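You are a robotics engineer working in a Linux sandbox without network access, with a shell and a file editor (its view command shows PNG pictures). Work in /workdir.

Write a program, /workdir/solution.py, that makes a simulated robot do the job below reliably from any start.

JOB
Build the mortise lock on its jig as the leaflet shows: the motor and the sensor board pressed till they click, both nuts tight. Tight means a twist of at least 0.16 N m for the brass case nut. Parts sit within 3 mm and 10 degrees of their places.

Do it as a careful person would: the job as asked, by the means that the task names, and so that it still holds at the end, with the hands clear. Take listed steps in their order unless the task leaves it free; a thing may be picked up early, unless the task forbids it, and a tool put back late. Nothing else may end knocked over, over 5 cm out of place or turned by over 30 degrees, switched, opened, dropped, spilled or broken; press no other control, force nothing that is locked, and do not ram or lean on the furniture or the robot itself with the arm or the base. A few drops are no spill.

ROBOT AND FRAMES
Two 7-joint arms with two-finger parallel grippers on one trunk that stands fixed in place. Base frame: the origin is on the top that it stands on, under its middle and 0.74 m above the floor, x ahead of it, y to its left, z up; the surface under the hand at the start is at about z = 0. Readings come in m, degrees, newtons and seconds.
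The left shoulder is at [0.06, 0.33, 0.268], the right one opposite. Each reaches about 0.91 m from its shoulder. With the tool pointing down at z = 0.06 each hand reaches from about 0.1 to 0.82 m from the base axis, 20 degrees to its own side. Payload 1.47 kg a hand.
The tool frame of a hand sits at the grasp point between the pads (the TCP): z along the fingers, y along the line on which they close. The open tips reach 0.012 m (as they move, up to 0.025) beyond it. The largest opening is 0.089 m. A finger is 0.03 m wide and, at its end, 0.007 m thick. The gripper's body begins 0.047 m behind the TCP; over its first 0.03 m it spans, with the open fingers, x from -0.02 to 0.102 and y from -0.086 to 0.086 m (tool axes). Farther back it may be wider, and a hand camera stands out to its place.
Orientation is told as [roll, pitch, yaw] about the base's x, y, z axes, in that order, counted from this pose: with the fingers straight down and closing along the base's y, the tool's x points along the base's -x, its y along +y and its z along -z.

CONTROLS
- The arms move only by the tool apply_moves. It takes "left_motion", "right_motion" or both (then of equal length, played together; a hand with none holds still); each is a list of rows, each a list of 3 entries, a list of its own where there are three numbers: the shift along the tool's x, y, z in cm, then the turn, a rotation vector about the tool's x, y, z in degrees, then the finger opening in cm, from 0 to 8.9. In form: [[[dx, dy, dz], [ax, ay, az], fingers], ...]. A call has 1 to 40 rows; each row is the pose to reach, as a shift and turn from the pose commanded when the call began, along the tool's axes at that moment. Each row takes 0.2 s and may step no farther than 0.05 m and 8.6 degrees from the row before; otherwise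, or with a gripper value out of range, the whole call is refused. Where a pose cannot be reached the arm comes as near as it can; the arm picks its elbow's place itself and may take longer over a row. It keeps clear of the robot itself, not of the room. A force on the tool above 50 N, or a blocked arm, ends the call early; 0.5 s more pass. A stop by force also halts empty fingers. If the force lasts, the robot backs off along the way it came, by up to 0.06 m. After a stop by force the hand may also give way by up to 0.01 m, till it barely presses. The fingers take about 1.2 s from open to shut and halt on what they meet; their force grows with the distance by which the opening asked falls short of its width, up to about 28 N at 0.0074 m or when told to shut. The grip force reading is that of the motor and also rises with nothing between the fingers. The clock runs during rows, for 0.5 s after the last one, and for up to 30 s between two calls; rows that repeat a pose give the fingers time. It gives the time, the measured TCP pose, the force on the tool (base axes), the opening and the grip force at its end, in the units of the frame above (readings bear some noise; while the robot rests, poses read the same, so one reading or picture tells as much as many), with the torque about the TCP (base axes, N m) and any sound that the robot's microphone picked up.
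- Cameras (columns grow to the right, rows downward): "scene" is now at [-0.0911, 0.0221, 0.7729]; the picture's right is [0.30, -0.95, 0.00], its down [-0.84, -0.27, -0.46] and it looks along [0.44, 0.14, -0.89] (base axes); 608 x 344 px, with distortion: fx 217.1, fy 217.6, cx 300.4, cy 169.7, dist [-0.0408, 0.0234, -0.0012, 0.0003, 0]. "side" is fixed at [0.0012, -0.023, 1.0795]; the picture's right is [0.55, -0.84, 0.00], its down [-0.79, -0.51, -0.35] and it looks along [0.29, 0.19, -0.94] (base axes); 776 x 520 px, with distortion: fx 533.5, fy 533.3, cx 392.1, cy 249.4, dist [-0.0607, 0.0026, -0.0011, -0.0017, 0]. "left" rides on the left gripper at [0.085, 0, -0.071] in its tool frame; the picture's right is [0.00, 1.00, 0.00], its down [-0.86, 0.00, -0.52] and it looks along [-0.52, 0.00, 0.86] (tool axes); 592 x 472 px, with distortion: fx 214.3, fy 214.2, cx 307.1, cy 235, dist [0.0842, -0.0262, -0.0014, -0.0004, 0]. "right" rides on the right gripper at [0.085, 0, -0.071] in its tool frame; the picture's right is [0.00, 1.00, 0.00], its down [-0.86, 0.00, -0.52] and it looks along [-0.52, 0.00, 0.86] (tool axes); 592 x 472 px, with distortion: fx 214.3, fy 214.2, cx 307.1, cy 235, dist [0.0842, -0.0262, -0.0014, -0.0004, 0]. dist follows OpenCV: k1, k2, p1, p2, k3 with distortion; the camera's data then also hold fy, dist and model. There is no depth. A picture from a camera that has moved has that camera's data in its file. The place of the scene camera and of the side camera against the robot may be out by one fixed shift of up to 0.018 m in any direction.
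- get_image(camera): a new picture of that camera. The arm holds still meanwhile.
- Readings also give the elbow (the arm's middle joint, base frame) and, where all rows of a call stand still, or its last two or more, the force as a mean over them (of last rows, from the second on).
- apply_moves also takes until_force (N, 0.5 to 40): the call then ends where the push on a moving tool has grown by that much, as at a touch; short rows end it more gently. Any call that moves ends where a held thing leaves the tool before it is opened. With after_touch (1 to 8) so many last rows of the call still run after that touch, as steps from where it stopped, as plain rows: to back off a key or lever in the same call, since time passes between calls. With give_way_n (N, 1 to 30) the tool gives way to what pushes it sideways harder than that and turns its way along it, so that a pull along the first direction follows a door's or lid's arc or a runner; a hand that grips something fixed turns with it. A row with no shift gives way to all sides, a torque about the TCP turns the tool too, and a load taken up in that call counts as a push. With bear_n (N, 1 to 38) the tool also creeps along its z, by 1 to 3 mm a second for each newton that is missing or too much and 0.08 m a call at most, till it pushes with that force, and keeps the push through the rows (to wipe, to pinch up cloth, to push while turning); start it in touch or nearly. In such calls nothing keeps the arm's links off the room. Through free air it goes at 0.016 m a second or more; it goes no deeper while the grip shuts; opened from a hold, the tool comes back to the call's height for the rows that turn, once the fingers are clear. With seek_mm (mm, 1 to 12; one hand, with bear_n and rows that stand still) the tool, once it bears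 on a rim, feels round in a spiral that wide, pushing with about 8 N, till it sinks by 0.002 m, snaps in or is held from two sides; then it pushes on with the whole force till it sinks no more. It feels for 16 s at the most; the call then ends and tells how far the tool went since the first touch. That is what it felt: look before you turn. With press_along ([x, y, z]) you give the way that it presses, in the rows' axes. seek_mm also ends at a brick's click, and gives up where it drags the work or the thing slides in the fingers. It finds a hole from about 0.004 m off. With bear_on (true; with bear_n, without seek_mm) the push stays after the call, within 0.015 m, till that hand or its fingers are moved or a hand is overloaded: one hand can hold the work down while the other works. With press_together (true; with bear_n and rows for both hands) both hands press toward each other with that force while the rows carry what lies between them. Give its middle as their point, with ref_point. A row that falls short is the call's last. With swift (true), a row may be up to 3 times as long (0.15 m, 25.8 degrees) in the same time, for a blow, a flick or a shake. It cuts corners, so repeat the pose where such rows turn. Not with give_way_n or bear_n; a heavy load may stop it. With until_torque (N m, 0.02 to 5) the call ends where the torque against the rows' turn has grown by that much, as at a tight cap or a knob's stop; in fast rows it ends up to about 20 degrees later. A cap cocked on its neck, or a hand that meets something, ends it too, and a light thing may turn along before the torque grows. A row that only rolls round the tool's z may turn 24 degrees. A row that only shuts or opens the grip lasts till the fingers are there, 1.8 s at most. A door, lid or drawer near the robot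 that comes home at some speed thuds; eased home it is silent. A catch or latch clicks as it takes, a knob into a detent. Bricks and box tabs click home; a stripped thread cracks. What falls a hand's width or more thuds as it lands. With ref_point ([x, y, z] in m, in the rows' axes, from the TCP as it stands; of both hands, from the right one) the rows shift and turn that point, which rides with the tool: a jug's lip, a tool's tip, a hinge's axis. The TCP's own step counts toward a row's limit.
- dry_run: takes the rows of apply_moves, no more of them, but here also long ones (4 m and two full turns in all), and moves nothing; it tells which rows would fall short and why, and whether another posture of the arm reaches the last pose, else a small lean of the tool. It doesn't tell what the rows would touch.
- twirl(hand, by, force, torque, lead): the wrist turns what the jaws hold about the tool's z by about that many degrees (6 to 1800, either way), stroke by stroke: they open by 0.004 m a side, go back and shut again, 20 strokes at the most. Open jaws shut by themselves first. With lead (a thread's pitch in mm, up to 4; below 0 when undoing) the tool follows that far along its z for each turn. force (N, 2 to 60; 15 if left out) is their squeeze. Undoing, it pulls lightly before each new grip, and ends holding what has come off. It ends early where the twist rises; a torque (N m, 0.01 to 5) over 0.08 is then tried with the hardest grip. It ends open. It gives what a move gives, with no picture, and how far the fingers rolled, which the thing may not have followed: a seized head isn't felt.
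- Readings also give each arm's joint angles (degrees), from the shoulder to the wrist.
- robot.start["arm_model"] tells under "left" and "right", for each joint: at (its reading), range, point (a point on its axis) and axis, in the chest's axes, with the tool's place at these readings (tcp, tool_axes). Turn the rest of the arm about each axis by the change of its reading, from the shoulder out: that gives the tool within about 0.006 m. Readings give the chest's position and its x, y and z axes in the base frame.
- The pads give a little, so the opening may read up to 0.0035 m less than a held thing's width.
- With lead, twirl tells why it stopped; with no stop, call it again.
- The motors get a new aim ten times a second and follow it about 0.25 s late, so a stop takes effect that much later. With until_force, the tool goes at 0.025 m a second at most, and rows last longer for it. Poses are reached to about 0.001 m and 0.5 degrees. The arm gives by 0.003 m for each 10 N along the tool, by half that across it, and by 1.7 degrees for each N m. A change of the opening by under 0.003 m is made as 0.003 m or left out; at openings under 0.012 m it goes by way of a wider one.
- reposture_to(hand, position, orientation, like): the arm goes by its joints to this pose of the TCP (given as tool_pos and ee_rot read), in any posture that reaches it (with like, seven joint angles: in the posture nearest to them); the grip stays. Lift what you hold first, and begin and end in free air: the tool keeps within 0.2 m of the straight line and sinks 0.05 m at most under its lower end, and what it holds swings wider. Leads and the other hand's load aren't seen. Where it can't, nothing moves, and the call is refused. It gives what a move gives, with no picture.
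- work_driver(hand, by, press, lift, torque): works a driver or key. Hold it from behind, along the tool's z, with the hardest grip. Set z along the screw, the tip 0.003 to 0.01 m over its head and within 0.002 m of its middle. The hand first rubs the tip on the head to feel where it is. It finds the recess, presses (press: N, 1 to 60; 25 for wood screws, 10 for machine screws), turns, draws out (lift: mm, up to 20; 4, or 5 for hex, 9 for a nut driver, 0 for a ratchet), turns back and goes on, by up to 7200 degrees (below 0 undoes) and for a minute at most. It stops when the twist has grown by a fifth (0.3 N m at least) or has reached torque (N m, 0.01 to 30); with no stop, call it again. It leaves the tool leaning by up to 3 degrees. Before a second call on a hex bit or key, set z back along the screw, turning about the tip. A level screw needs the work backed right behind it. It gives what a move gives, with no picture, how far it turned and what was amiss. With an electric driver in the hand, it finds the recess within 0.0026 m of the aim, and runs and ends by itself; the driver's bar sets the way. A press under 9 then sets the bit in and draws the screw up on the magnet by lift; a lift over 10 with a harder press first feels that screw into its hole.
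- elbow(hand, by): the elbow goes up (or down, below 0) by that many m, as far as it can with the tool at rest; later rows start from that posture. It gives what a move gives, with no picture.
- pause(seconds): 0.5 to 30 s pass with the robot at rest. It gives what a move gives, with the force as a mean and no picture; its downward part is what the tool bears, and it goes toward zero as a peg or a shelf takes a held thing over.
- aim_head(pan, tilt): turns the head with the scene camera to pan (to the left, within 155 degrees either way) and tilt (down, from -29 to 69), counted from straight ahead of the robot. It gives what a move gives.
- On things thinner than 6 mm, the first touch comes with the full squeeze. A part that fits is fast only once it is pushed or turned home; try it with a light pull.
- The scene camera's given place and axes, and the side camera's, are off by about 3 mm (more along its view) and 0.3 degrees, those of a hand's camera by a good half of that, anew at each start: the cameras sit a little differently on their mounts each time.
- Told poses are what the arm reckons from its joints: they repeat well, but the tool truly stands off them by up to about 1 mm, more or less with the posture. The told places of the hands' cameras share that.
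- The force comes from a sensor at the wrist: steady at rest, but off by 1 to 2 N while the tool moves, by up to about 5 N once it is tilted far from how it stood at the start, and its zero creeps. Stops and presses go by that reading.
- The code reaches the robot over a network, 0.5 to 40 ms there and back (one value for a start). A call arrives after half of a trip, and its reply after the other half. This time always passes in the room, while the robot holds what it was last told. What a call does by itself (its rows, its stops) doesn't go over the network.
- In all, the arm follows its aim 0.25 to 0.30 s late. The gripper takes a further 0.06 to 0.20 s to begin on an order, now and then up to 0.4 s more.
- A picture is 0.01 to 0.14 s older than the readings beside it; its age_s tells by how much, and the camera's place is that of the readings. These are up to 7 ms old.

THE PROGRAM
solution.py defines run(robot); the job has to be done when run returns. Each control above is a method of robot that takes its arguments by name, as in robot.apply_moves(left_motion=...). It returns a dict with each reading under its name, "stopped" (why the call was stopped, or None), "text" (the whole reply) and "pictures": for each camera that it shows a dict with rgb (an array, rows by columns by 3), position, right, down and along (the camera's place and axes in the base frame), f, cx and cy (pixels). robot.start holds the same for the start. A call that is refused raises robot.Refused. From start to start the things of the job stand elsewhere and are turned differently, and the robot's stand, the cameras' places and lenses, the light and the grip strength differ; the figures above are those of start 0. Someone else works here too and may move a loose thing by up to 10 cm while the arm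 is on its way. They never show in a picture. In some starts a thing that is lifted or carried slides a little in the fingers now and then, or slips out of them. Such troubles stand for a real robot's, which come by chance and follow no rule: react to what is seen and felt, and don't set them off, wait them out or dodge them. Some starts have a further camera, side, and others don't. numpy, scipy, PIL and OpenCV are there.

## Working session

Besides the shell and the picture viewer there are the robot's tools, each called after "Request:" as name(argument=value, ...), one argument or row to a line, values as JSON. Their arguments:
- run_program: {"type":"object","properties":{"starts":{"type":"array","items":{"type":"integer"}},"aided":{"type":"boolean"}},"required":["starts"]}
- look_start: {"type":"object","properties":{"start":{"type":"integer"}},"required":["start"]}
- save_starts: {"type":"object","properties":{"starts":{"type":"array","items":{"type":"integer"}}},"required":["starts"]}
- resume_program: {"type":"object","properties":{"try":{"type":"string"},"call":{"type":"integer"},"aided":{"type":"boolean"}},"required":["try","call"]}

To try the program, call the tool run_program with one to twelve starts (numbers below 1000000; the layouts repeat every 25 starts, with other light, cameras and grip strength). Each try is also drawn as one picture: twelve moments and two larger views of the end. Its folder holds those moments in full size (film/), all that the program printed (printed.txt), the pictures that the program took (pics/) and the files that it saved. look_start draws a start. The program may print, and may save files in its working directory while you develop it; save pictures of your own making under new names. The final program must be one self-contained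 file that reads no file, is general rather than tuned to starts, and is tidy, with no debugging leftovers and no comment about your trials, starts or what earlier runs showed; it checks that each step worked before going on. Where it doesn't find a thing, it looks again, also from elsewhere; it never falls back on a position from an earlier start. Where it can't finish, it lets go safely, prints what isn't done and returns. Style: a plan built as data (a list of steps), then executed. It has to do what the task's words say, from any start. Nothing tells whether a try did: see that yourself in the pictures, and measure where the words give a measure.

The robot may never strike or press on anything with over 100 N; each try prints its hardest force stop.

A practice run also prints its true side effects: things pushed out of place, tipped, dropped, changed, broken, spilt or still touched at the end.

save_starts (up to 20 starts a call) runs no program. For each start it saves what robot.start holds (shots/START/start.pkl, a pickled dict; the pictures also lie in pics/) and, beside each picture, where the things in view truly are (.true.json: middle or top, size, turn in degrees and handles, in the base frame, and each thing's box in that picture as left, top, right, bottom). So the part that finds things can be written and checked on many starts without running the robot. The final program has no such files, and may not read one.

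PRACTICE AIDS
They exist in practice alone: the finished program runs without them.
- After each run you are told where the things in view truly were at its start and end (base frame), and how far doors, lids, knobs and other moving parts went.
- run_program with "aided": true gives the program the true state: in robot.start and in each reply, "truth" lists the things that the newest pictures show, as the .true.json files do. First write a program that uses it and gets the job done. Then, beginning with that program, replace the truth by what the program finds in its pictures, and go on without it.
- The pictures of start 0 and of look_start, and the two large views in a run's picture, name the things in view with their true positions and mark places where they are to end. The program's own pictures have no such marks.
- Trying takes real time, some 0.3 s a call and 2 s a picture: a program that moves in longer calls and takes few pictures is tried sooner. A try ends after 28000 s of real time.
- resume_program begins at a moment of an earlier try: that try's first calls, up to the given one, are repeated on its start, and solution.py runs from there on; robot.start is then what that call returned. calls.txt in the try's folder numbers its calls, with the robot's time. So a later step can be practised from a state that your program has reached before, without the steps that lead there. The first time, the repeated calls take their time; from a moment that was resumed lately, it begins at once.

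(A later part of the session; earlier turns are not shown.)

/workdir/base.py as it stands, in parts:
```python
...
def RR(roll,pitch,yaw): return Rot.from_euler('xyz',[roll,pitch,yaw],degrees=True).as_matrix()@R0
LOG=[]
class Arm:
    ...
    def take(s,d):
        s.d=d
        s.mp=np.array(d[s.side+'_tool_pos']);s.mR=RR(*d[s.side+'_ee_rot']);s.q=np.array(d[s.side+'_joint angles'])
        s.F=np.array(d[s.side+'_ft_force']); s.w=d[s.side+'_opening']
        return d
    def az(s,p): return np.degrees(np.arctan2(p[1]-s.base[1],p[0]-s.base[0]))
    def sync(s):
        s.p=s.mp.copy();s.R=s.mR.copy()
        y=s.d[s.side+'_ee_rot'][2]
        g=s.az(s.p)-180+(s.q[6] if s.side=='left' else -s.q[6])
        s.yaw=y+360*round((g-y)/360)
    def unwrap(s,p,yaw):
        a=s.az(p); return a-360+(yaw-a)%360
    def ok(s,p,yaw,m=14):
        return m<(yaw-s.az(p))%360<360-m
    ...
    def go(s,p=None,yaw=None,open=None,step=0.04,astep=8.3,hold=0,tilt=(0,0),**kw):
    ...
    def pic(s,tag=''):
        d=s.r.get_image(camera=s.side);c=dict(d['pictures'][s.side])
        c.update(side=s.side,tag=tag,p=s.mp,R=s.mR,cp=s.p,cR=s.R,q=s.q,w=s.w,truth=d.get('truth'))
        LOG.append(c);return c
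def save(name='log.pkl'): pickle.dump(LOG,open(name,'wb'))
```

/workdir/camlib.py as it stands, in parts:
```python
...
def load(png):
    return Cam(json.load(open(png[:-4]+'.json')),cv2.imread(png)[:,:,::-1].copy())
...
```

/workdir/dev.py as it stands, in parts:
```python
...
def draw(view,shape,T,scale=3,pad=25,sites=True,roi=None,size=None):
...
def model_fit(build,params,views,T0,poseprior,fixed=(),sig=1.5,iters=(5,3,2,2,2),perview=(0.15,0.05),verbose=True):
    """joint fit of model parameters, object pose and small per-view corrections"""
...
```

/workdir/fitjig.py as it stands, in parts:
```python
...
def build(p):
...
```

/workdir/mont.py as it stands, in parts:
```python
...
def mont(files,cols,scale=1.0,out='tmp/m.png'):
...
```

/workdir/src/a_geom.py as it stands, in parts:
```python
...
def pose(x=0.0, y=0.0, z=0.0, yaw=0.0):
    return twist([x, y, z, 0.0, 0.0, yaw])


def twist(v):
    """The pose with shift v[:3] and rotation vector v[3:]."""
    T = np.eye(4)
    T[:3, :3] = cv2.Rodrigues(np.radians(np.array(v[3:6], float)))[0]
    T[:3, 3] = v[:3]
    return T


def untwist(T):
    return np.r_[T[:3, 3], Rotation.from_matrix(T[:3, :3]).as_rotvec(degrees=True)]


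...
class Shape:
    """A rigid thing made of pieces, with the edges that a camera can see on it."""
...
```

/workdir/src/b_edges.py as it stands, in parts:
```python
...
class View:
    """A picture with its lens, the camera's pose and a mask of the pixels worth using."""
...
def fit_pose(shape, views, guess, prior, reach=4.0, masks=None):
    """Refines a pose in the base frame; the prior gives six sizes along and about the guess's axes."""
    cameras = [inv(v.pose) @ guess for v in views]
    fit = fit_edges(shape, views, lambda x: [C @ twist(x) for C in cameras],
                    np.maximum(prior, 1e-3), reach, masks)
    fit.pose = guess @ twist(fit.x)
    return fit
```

View /workdir/tmp/m.png

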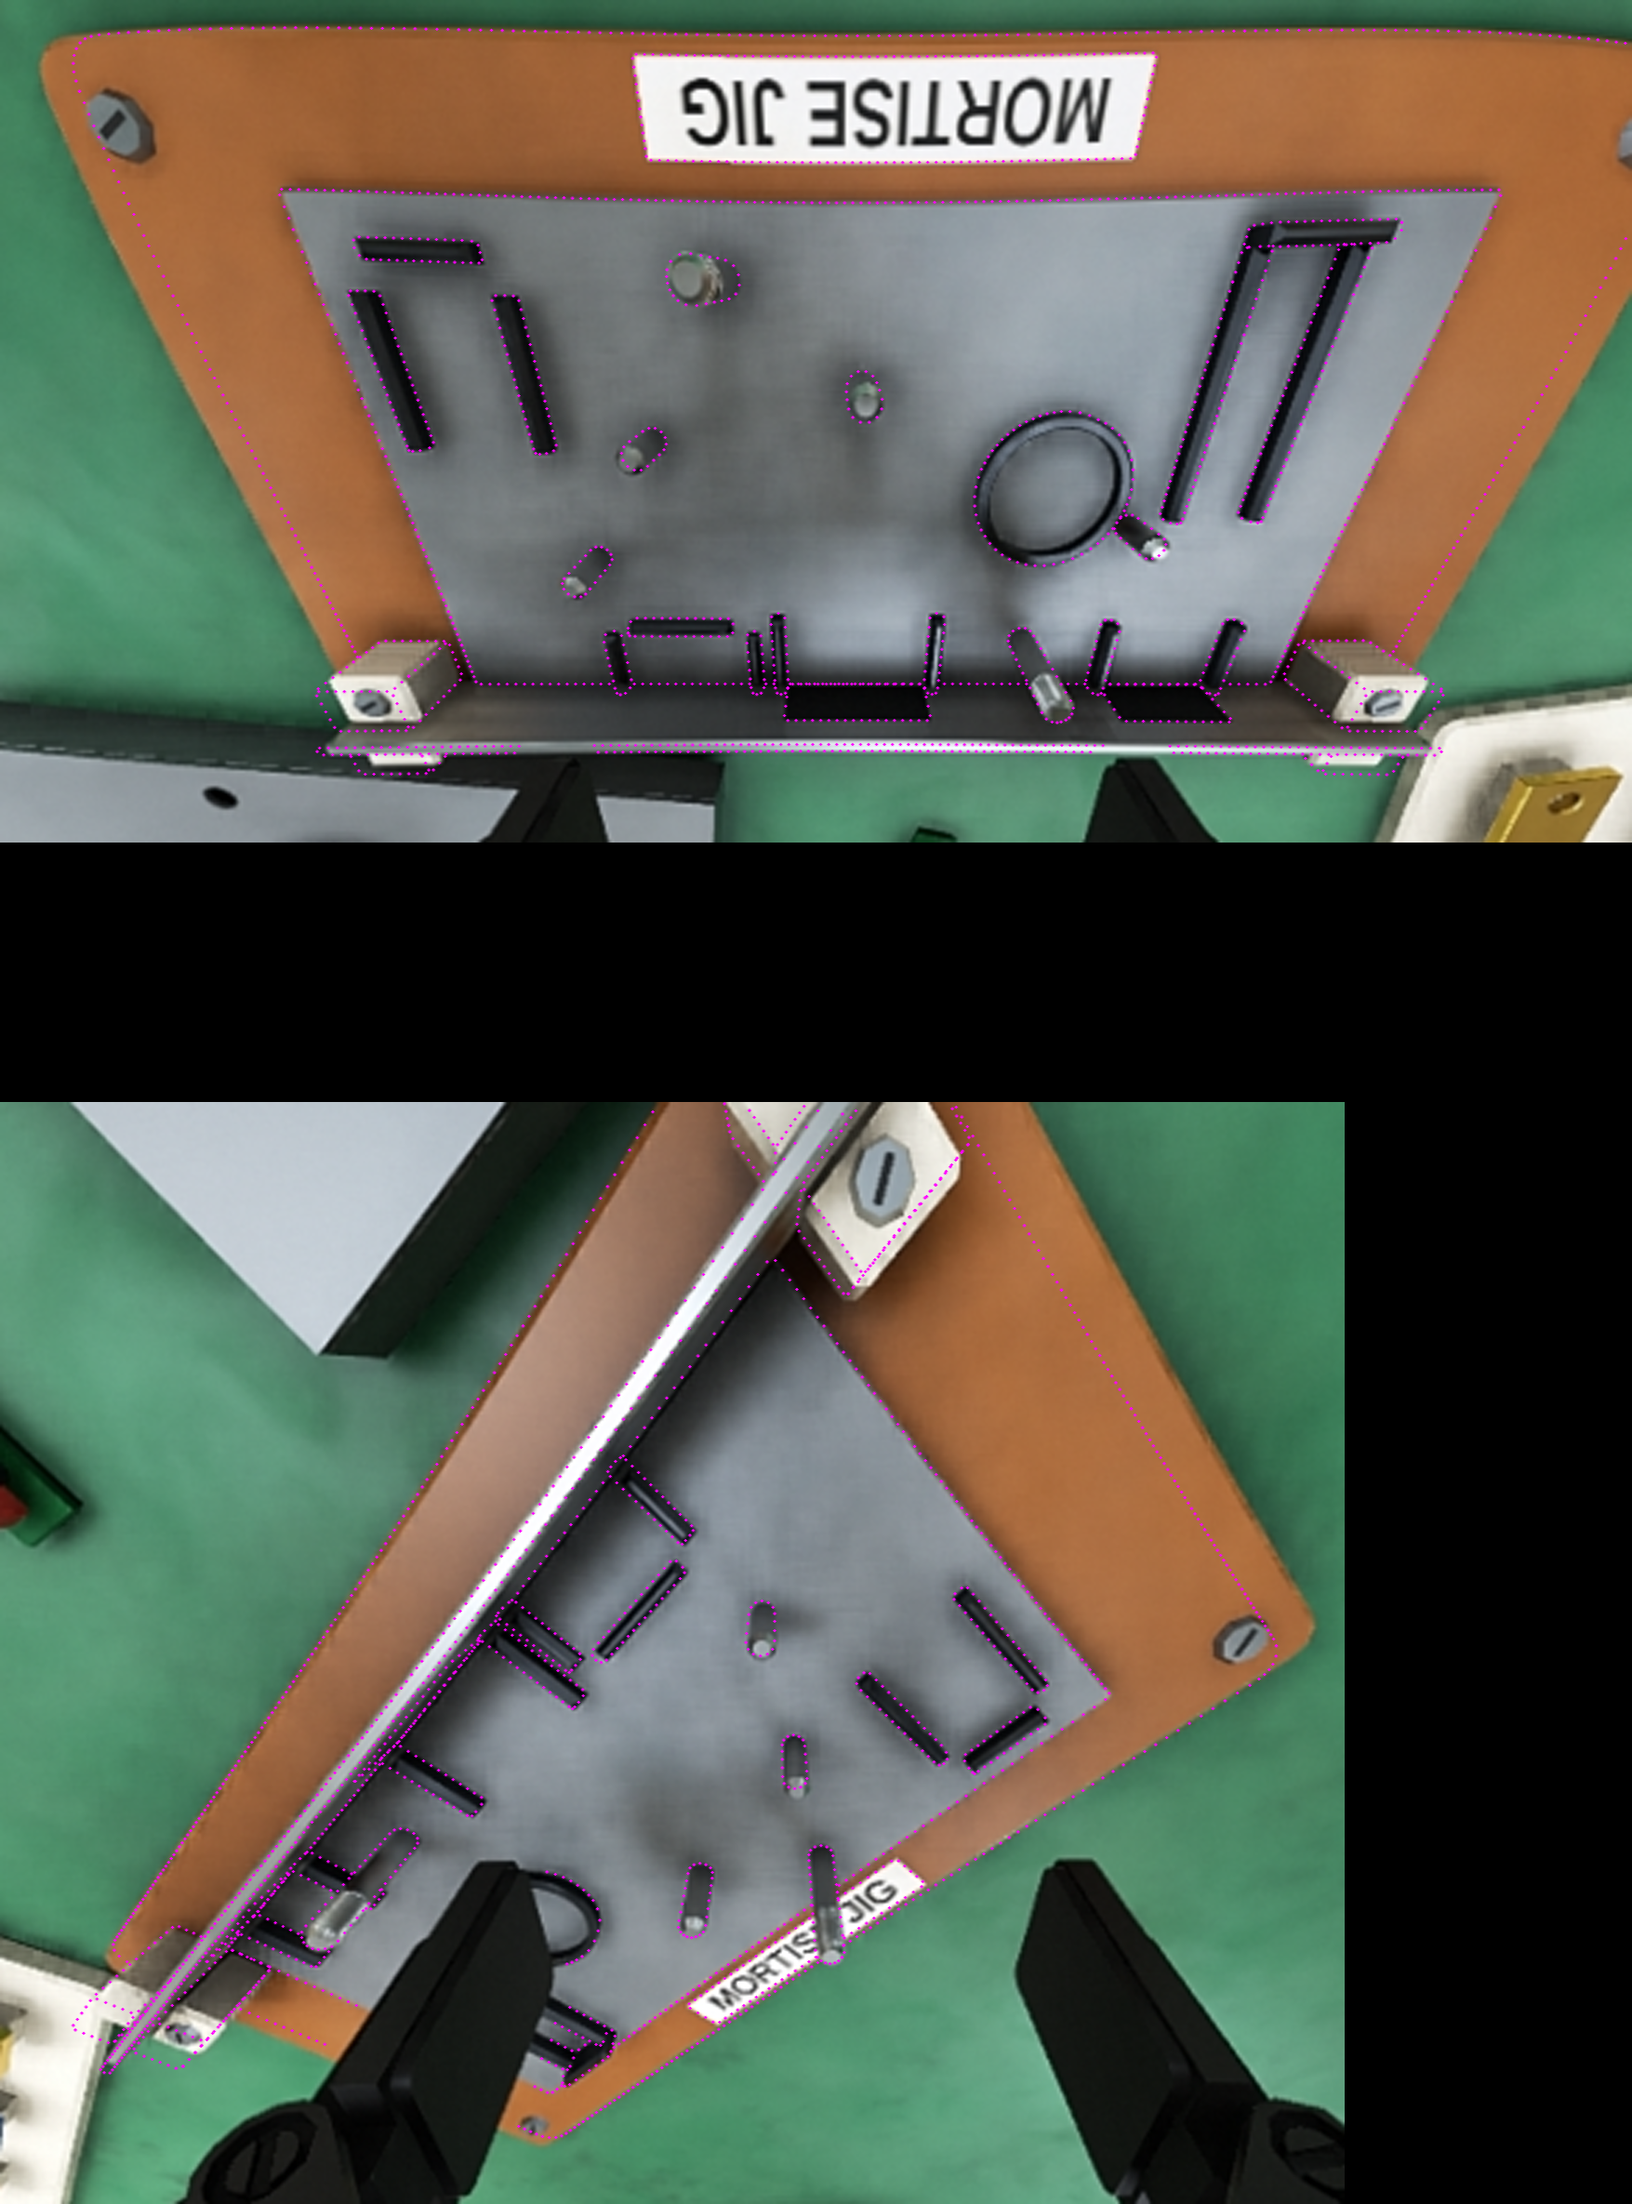

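```bash
cd /workdir; cat > fitjig2.py <<'E'
from fitjig import *
P,T,poses=pickle.load(open('tmp/jig.pkl','rb'))
V=[]
for c in L:
    if c['tag']=='jig' and c['side']=='right':
        v=View(c);v.free=mask;V.append(v)
for v,p in zip(V,poses):v.pose=p
P.update(bx=134.5,ch=15.5,cx0=105,cx1=119,cy0=36.5,fh=23,ft=3,fx=121,cy2=52,cy3=61,plh=16.9,bt=12)
P,T,D=model_fit(build,P,V,T,[1e-3]*6,fixed=('px',),perview=(1,0.5),iters=(5,4,3,2,2,2))
for v,d in zip(V,D): v.pose=v.pose@inv(twist(d))
P,T,D=model_fit(build,P,V,T,[1e-3]*6,fixed=('px',),perview=(1,0.5),iters=(3,2,2))
for v,d in zip(V,D): v.pose=v.pose@inv(twist(d))
shape=Shape(build(P))
pickle.dump((P,T,[v.pose for v in V]),open('tmp/jig2.pkl','wb'))
mont([draw(V[i],shape,T,2.5) for i in (17,3)],1,1,'tmp/m.png')
from scipy.optimize import least_squares
for side in ('right','left'):
    cs=[c for c in L if c['tag']=='jig' and c['side']==side]
    M=[];told=[];tool=[]
    for c in cs:
        v=View(c);v.free=mask;f=fit_pose(shape,[v],T,[2,2,2,1,1,1],7);f=fit_pose(shape,[v],f.pose,[2,2,2,1,1,1],3)
        M.append(inv(v.pose)@f.pose);told.append(v.told)
        t=np.eye(4);t[:3,:3]=c['R'];t[:3,3]=c['p']*1000;tool.append(t@inv(tool[0])@told[0] if tool else t)
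        if len(tool)==1: t0=t
        tool[-1]=t if len(tool)==1 else t
    for nm,B in (('cam',told),('tool',[t@inv(t0)@told[0] for t in tool])):
        def res(x): return np.concatenate([np.concatenate([untwist(inv(T@twist(x[6:]))@b@twist(x[:6])@m)*[1,1,1,2,2,2] for b,m in zip(B,M)]),x[:3]*0.05])
        r=least_squares(res,np.zeros(12));R=r.fun[:-3].reshape(-1,6)/[1,1,1,2,2,2]
        print(side,nm,r.x,R.std(0))
        if nm=='cam':print(R)
E
time python3 fitjig2.py
```

```text
match 0.746 pose [303.25 170.1   17.    -0.     0.   -90.  ]
bz=-3.55, bt=12.00(±1.5), bx=134.99, by0=-68.85, by1=70.93, py=48.88, lx=40.38, ly0=-66.59, ly1=-54.38, fh=23.07, ft=2.69, fx=119.79, rh=4.89, rw=2.94, rt=1.02, eh=8.45, la=-84.51, lb=-56.36, lv=30.05, sa=-78.43, sb=-62.35, s1=4.80, s0=-41.87, da=-15.19, db=23.02, dv=28.07, ba=29.12, bb=63.05, bv=33.15, bc0=34.17, bc1=57.90, bcv=31.08, ma=67.31, mb=91.17, m0=-35.07, m1=-9.17, mc0=70.27, mc1=88.03, mcv=-41.16, rx=-36.29, ry=-1.08, rr=15.53, rgh=4.71, p1x=-54.37, p1y=6.70, p1r=2.46, p1h=14.40(±0.1), pAx=-36.26, pAy=34.97, pAr=2.92, pAh=31.17, pBx=29.04, pBy=-38.23, pBr=2.92, pBh=31.14, ptx=3.95, pty=-21.17, ptr=2.98, pth=19.28, psx=62.09, psy=13.95, psr=2.45, psh=18.37, plx=46.09, ply=-11.14, plr=2.48, plh=18.23, cx0=104.22, cx1=120.33, cy0=36.97, cy1=48.79, cy2=53.20, cy3=61.99, ch=14.40, w1a=-82.90, w1b=-57.88, w2a=-13.60, w2b=21.44, wh=15.49
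match 0.746 pose [303.25 170.1   17.    -0.     0.   -90.  ]
bz=-3.56, bt=12.00(±1.5), bx=135.00, by0=-68.85, by1=70.93, py=48.88, lx=40.38, ly0=-66.59, ly1=-54.38, fh=23.07, ft=2.69, fx=119.78, rh=4.91, rw=2.93, rt=0.95, eh=8.46, la=-84.50, lb=-56.37, lv=30.05, sa=-78.42, sb=-62.35, s1=4.80, s0=-41.87, da=-15.19, db=23.01, dv=28.07, ba=29.12, bb=63.05, bv=33.15, bc0=34.17, bc1=57.90, bcv=31.08, ma=67.31, mb=91.16, m0=-35.07, m1=-9.17, mc0=70.27, mc1=88.03, mcv=-41.16, rx=-36.29, ry=-1.08, rr=15.53, rgh=4.71, p1x=-54.37, p1y=6.70, p1r=2.46, p1h=14.42(±0.1), pAx=-36.26, pAy=34.96, pAr=2.92, pAh=31.17, pBx=29.03, pBy=-38.23, pBr=2.92, pBh=31.15, ptx=3.95, pty=-21.17, ptr=2.98, pth=19.28, psx=62.08, psy=13.95, psr=2.45, psh=18.38, plx=46.09, ply=-11.14, plr=2.48, plh=18.25, cx0=104.22, cx1=120.34, cy0=36.97, cy1=48.79, cy2=53.19, cy3=61.98, ch=14.40, w1a=-82.90, w1b=-57.88, w2a=-13.60, w2b=21.44, wh=15.50
right cam [-1.63  2.22 -1.04 -0.11  0.16  0.01  0.01  0.39  2.54 -0.05  0.05  0.12] [0.21 0.28 0.14 0.24 0.09 0.03]
[[-0.02  0.02 -0.12 -0.03  0.   -0.02]
 [ 0.01  0.08 -0.   -0.02  0.04  0.01]
 [-0.29  0.12  0.06 -0.04 -0.01 -0.03]
 [ 0.19 -0.11 -0.3  -0.08 -0.07 -0.01]
 [-0.06  0.03 -0.1  -0.05 -0.08  0.04]
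 [-0.07  0.39  0.02 -0.09  0.    0.02]
 [ 0.2   0.24  0.17  0.02  0.09 -0.02]
 [-0.13 -0.11 -0.09 -0.19  0.2  -0.03]
 [-0.05 -0.16  0.15 -0.07  0.19 -0.02]
 [-0.08  0.07  0.12  0.08  0.06 -0.03]
 [-0.25  0.05 -0.18  0.01  0.04  0.05]
 [-0.4  -0.   -0.07 -0.08 -0.05  0.1 ]
 [-0.27  0.11 -0.27 -0.21 -0.09  0.01]
 [-0.21 -0.1   0.13 -0.13 -0.05 -0.01]
 [-0.18 -0.16 -0.07  0.04  0.01  0.  ]
 [-0.11 -0.12  0.22 -0.08  0.02 -0.04]
 [ 0.2  -0.07  0.1  -0.04  0.07  0.02]
 [ 0.41  0.27  0.18  0.14 -0.06 -0.01]
 [ 0.4   0.17  0.24 -0.17  0.01 -0.01]
 [ 0.28  0.09  0.01 -0.02 -0.11  0.02]
 [ 0.08  0.23  0.05 -0.01 -0.05  0.04]
 [ 0.03 -1.16 -0.12  1.11 -0.26 -0.02]
 [ 0.24  0.25 -0.07  0.03  0.04 -0.02]
 [ 0.09 -0.13 -0.04 -0.12  0.05 -0.05]]
right tool [-2.18  2.35 -1.05 -0.06  0.22  0.05  0.16  0.77  2.58 -0.12  0.03  0.11] [0.2  0.28 0.17 0.24 0.1  0.04]
left cam [ 0.04 -0.28  0.41  0.14  0.42 -0.41  0.22  0.97 -3.33 -0.14  0.05  0.18] [0.1  0.13 0.16 0.08 0.05 0.02]
[[ 0.05  0.05 -0.05 -0.11 -0.07 -0.02]
 [ 0.18 -0.02 -0.15  0.07 -0.01  0.04]
 [-0.04  0.04  0.03  0.05 -0.01  0.03]
 [-0.12  0.16  0.21  0.1  -0.   -0.02]
 [-0.1   0.09 -0.23 -0.13  0.1  -0.01]
 [-0.02 -0.29  0.23  0.04 -0.04 -0.04]
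 [ 0.05 -0.03 -0.03 -0.    0.03  0.01]]
left tool [ 0.09  0.54 -0.07  0.07  0.41 -0.58  0.79  1.05 -2.28 -0.25  0.03  0.34] [0.09 0.1  0.12 0.09 0.07 0.02]
real	0m11.941s
user	0m15.103s
sys	0m1.031s
```

View /workdir/tmp/m.png

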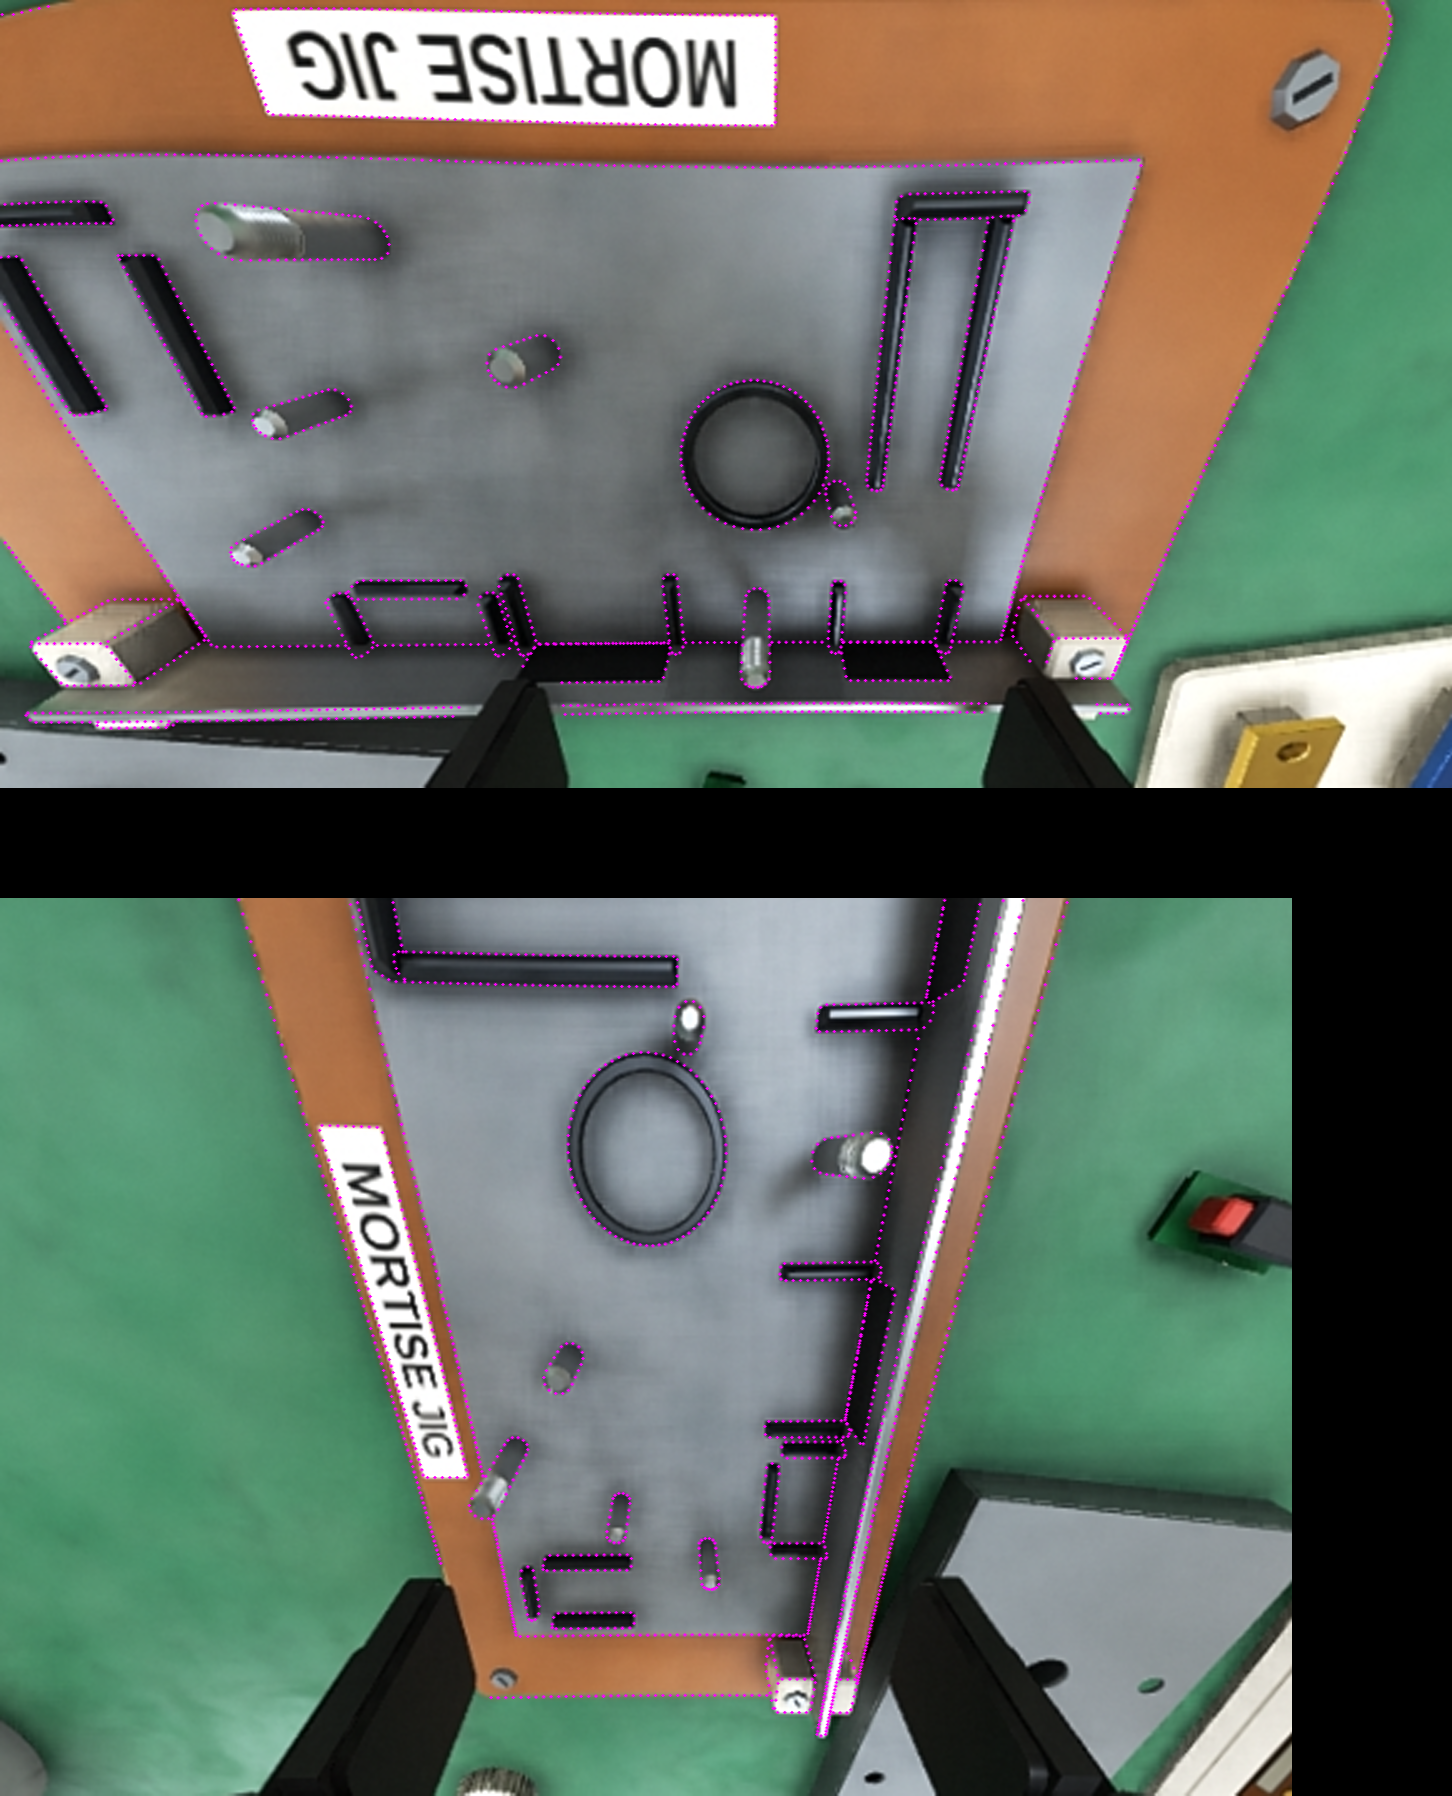

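```bash
cd /workdir; cat >> base.py <<'E'
def planar(A,p,yaw):
    r=np.linalg.norm(np.array(p[:2])-A.base)-0.076;h=p[2]+0.247-0.268
    l1,l2=np.hypot(0.0525,0.293),np.hypot(0.0775,0.3425);D=np.hypot(r,h)
    a=np.degrees(np.arccos(np.clip((l1*l1+D*D-l2*l2)/(2*l1*D),-1,1)));b=np.degrees(np.arccos(np.clip((l1*l1+l2*l2-D*D)/(2*l1*l2),-1,1)))
    j2=np.degrees(np.arctan2(r,h))-a-10.16;j4=180-(b-22.9)
    s=-1 if A.side=='left' else 1;az=A.az(p)
    return [s*az,j2,0,j4,0,180-j4-j2,-s*(A.unwrap(p,yaw)+180-az)]
def rep(A,p,yaw,tilt=(0,0)):
    t0=A.d['t'];q=planar(A,p,yaw)
    try: d=A.take(A.r.reposture_to(hand=A.side,position=list(map(float,p)),orientation=[*tilt,float(yaw)],like=list(map(float,q))))
    except A.r.Refused as e: print('refused',e);return False
    A.sync();A.p=np.array(p,float);A.R=RR(*tilt,yaw)
    print('rep',np.round(q,1),A.q,np.round((A.mp-p)*1000,1),d[A.side+'_ee_rot'],'dt',round(d['t']-t0,1),d['stopped']);return True
E
cat base.py > solution.py; cat >> solution.py <<'E'
def ring(A,tag,c,z,yaws,back=0.02):
    c=np.array(c[:2]);V=[]
    for i,y in enumerate(yaws):
        u=np.array([np.cos(np.radians(y)),np.sin(np.radians(y))])
        V.append((c+u*back,y))
    V=[(p,y) for p,y in V if A.ok(p,y) and np.linalg.norm(p-A.base)>0.16]
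    V.sort(key=lambda v:A.unwrap(*v))
    if abs(A.unwrap(*V[0])-A.yaw)>abs(A.unwrap(*V[-1])-A.yaw):V=V[::-1]
    A.go([*A.p[:2],0.16]);rep(A,[*V[0][0],0.16],V[0][1])
    for p,y in V:
        A.go([*p,z],y,hold=2);A.pic(tag)
    A.go([*A.p[:2],0.16])
def run(robot):
    np.set_printoptions(precision=2,suppress=True,linewidth=200)
    A=Arm(robot,'right');L=Arm(robot,'left')
    rep(L,[0.25,0.55,0.3],-90)
    rep(A,[0.30,-0.09,0.15],-180)
    A.go([0.30,-0.09,0.07],-180)
    for w in (8.9,7,5.5,4.5,3.5,2.5,1.8,1.3,0.8,0.4,0):
        t0=A.d['t'];A.go(open=w);print('open',w,A.w,A.d['right_grip_force'],A.d['t']-t0);A.pic('finger')
    for w in (0,1.3,2.5,4.5,7):
        A.go([0.30,-0.09,0.035],open=w,hold=4)
        A.go([0.30,-0.09,0.0],step=0.001,until_force=3)
        print('touch',w,A.w,A.mp,A.F,A.d['stopped'])
        if w==0:print(A.d['text'])
        for i in range(2):
            d=A.take(robot.apply_moves(right_motion=[[[0,0,0],[0,0,0],w]]*3));print('   still',A.mp*1000,A.F)
        A.sync()
        for i in range(4):
            A.go(A.p+[0,0,-0.0005],hold=2);print('   push',A.p*1000,A.mp*1000,A.F,A.w)
        A.pic('touch')
        A.go(A.p+[0,0,0.02]);print('   up',A.p*1000,A.mp*1000,A.F)
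    A.go([0.30,-0.09,0.06],open=8.9)
    for dx in [0.2]*6+[-0.2]*6+[1,0,0,-1,0,0]:
        A.go(A.p+np.array([dx,dx,0])*0.001);print('small',A.p*1000,(A.mp-A.p)*1000,A.d['right_ee_rot'])
    d=robot.dry_run(right_motion=[[[0,0,-10],[0,0,0],8.9],[[10,-20,-10],[0,0,30],8.9],[[60,-20,-10],[0,0,30],8.9]]);print(d)
    d=robot.dry_run(right_motion=[[[0,0,-10],[0,0,0],8.9]]);print(d)
    A.go([0.30,-0.09,0.2]);rep(A,[0.33,-0.1,0.2],-90)
    rep(L,[0.33,0.2,0.2],-90)
    L.go([0.33,0.13,0.22],-90,tilt=(0,-50))
    for yaw,w in ((-90,8.9),(-90,3.5),(-90,1.3),(-180,1.3),(-180,8.9)):
        A.go(None,yaw,open=w,hold=4);L.pic('side');LOG[-1].update(op=A.mp,oR=A.mR,ow=A.w)
    A.go(None,-180,open=8.9);L.go([0.33,0.2,0.2],-90)
    rep(A,[0.35,-0.45,0.3],-180)
    Y=[0,45,90,135,180,225,270,315]
    ring(L,'motor',[0.147,-0.217],0.045,[-30,-135,-180,-225,-270,135,115],0.01)
    rep(L,[0.36,0.66,0.2],-90)
    L.go([0.36,0.69,0.12],-90)
    c=L.pic('x');t=[t for t in c['truth'] if 'dead' in t['name']][0];print(t)
    ring(L,'dead',t['centre'],0.05,Y,0.0)
    print([t for t in LOG[-1]['truth'] if 'dead' in t['name']])
    save()
E
```

```text
(no output)
```

Request:
run_program(
  starts=[0],
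  aided=true,
)

```text
start 0: the program ran to its end; ended at 158 s after 150 calls; force stops 0; side effects: none; picture: runs/004_start0/film.png
truly, at the start (base frame, m): brass latch bolt middle [0.507, 0.427, 0.009], turned -37.0 degrees; red bolt spring middle [0.443, 0.237, 0.006], turned -137.0 degrees; bronze follower middle [0.248, 0.515, 0.01], turned -23.0 degrees; steel dead bolt middle [0.369, 0.696, 0.009], turned 105.0 degrees; brass tumbler plate middle [0.402, 0.358, 0.018], turned -80.0 degrees; blue tumbler plate middle [0.393, 0.41, 0.018], turned -80.0 degrees; copper tumbler plate middle [0.384, 0.461, 0.018], turned -80.0 degrees; large white gear middle [0.228, -0.042, 0.008], turned -8.0 degrees; small black gear middle [0.427, -0.151, 0.008], turned 179.0 degrees; yellow spacer sleeve middle [0.384, 0.642, 0.01], turned 157.0 degrees; yellow spacer sleeve middle [0.249, 0.409, 0.01], turned -5.0 degrees; mortise case cover middle [0.427, 0.021, 0.014], turned -97.0 degrees; square handle bar middle [0.379, 0.586, 0.04], turned -80.0 degrees; brass case nut middle [0.475, -0.119, 0.009], turned 1.0 degrees; brass case nut middle [0.36, -0.202, 0.009], turned -80.0 degrees; worm drive motor middle [0.147, -0.217, 0.008], turned -175.0 degrees
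truly, at the end (base frame, m): brass latch bolt middle [0.507, 0.427, 0.009], turned -37.0 degrees; red bolt spring middle [0.443, 0.237, 0.006], turned -137.0 degrees; bronze follower middle [0.248, 0.515, 0.01], turned -23.0 degrees; steel dead bolt middle [0.369, 0.696, 0.009], turned 105.0 degrees; brass tumbler plate middle [0.402, 0.358, 0.018], turned -80.0 degrees; blue tumbler plate middle [0.393, 0.41, 0.018], turned -80.0 degrees; copper tumbler plate middle [0.384, 0.461, 0.018], turned -80.0 degrees; large white gear middle [0.228, -0.042, 0.008], turned -8.0 degrees; small black gear middle [0.427, -0.151, 0.008], turned 179.0 degrees; yellow spacer sleeve middle [0.384, 0.642, 0.01], turned 157.0 degrees; yellow spacer sleeve middle [0.249, 0.409, 0.01], turned -5.0 degrees; mortise case cover middle [0.427, 0.021, 0.014], turned -97.0 degrees; square handle bar middle [0.379, 0.586, 0.04], turned -80.0 degrees; brass case nut middle [0.475, -0.119, 0.009], turned 1.0 degrees; brass case nut middle [0.36, -0.202, 0.009], turned -80.0 degrees; worm drive motor middle [0.147, -0.217, 0.008], turned -175.0 degrees
: 'mortise case cover', 'centre': [0.427, 0.021, 0.014], 'size': [0.2, 0.097, 0.028], 'yaw': -97.0, 'tilt': 0, 'foot_top_z': [0.0, 0.029]}, {'name': 'square handle bar', 'centre': [0.379, 0.586, 0.04], 'size': [0.008, 0.008, 0.064], 'yaw': -80.0, 'tilt': 0, 'foot_top_z': [0.008, 0.072]}, {'name': 'brass case nut', 'centre': [0.475, -0.119, 0.009], 'size': [0.024, 0.024, 0.018], 'yaw': 1.0, 'tilt': 0, 'foot_top_z': [0.0, 0.018]}, {'name': 'brass case nut', 'centre': [0.36, -0.202, 0.009], 'size': [0.024, 0.024, 0.018], 'yaw': -80.0, 'tilt': 0, 'foot_top_z': [0.0, 0.018]}, {'name': 'worm drive motor', 'centre': [0.147, -0.217, 0.008], 'size': [0.02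, 0.063, 0.016], 'yaw': -175.0, 'tilt': 0, 'foot_top_z': [0.0, 0.016]}], 'pictures': {}}
rep [ 40.4 -20.5   0.  142.2   0.   58.3 -49.6] [ 40.5 -20.5  -0.1 142.1   0.1  58.4 -49.6] [-0.2  0.3  0.5] [-0.1, 0.0, -90.0] dt 2.6 None
rep [ 25.7 -32.7   0.  151.3   0.   61.4 115.7] [ 24.4 -32.6   1.4 151.3   0.6  61.3 115.3] [ 0.1 -0.6 -0.2] [0.1, 0.2, -90.0] dt 100.6 None
rep [-22.5 -32.5   0.  134.7   0.   77.9 -22.5] [-22.6 -32.4   0.1 134.6   0.   78.  -22.7] [-0.4 -0.6 -0.1] [0.0, -0.2, -179.8] dt 4.0 None
refused it found no way there; nothing moved
STOP None err 0.0368 2.9 [ 0.17 -0.2   0.05] [ 57.3  29.9  22.9 110.  -16.4  43.4 137.4]
STOP None err 0.0359 47.4 [ 0.17 -0.2   0.05] [ 57.2  29.9  22.9 110.  -16.5  43.4 137. ]
STOP None err 0.031 91.9 [ 0.17 -0.2   0.05] [ 57.2  30.   23.  110.  -16.6  43.4 136.5]
STOP None err 0.031 91.9 [ 0.17 -0.2   0.05] [ 57.2  29.9  23.  110.  -16.6  43.4 136.5]
STOP None err 0.028 111.4 [ 0.17 -0.2   0.05] [ 57.1  30.   23.1 110.  -16.6  43.4 136.1]
STOP None err 0.0238 136.4 [ 0.17 -0.2   0.05] [ 57.1  30.   23.1 110.  -16.6  43.4 136.1]
STOP None err 0.0242 103.6 [ 0.17 -0.2   0.05] [ 57.1  30.   23.1 110.  -16.6  43.4 136.1]
STOP None err 0.0812 0.0 [ 0.17 -0.2   0.08] [ 56.4  26.9  24.1 109.8 -14.8  46.4 135. ]
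rep [-47.7  -2.7   0.  124.8   0.   57.9  42.3] [-36.1  -2.8 -11.3 124.8  -0.7  58.   42.6] [ 0.3 -1.2  0. ] [-0.1, -0.1, -90.3] dt 3.8 None
{'name': 'steel dead bolt', 'centre': [0.369, 0.696, 0.009], 'size': [0.034, 0.088, 0.018], 'yaw': 105.0, 'tilt': 0, 'foot_top_z': [0.0, 0.018]}
rep [-49.8   6.2   0.  121.2   0.   52.6 130.2] [-41.9   6.3  -8.2 121.2   1.3  52.6 129.3] [-0.2  0.  -0.4] [-0.1, -0.1, 0.1] dt 2.5 None
[{'name': 'steel dead bolt', 'centre': [0.369, 0.696, 0.009], 'size': [0.034, 0.088, 0.018], 'yaw': 105.0, 'tilt': 0, 'foot_top_z': [0.0, 0.018]}]
```

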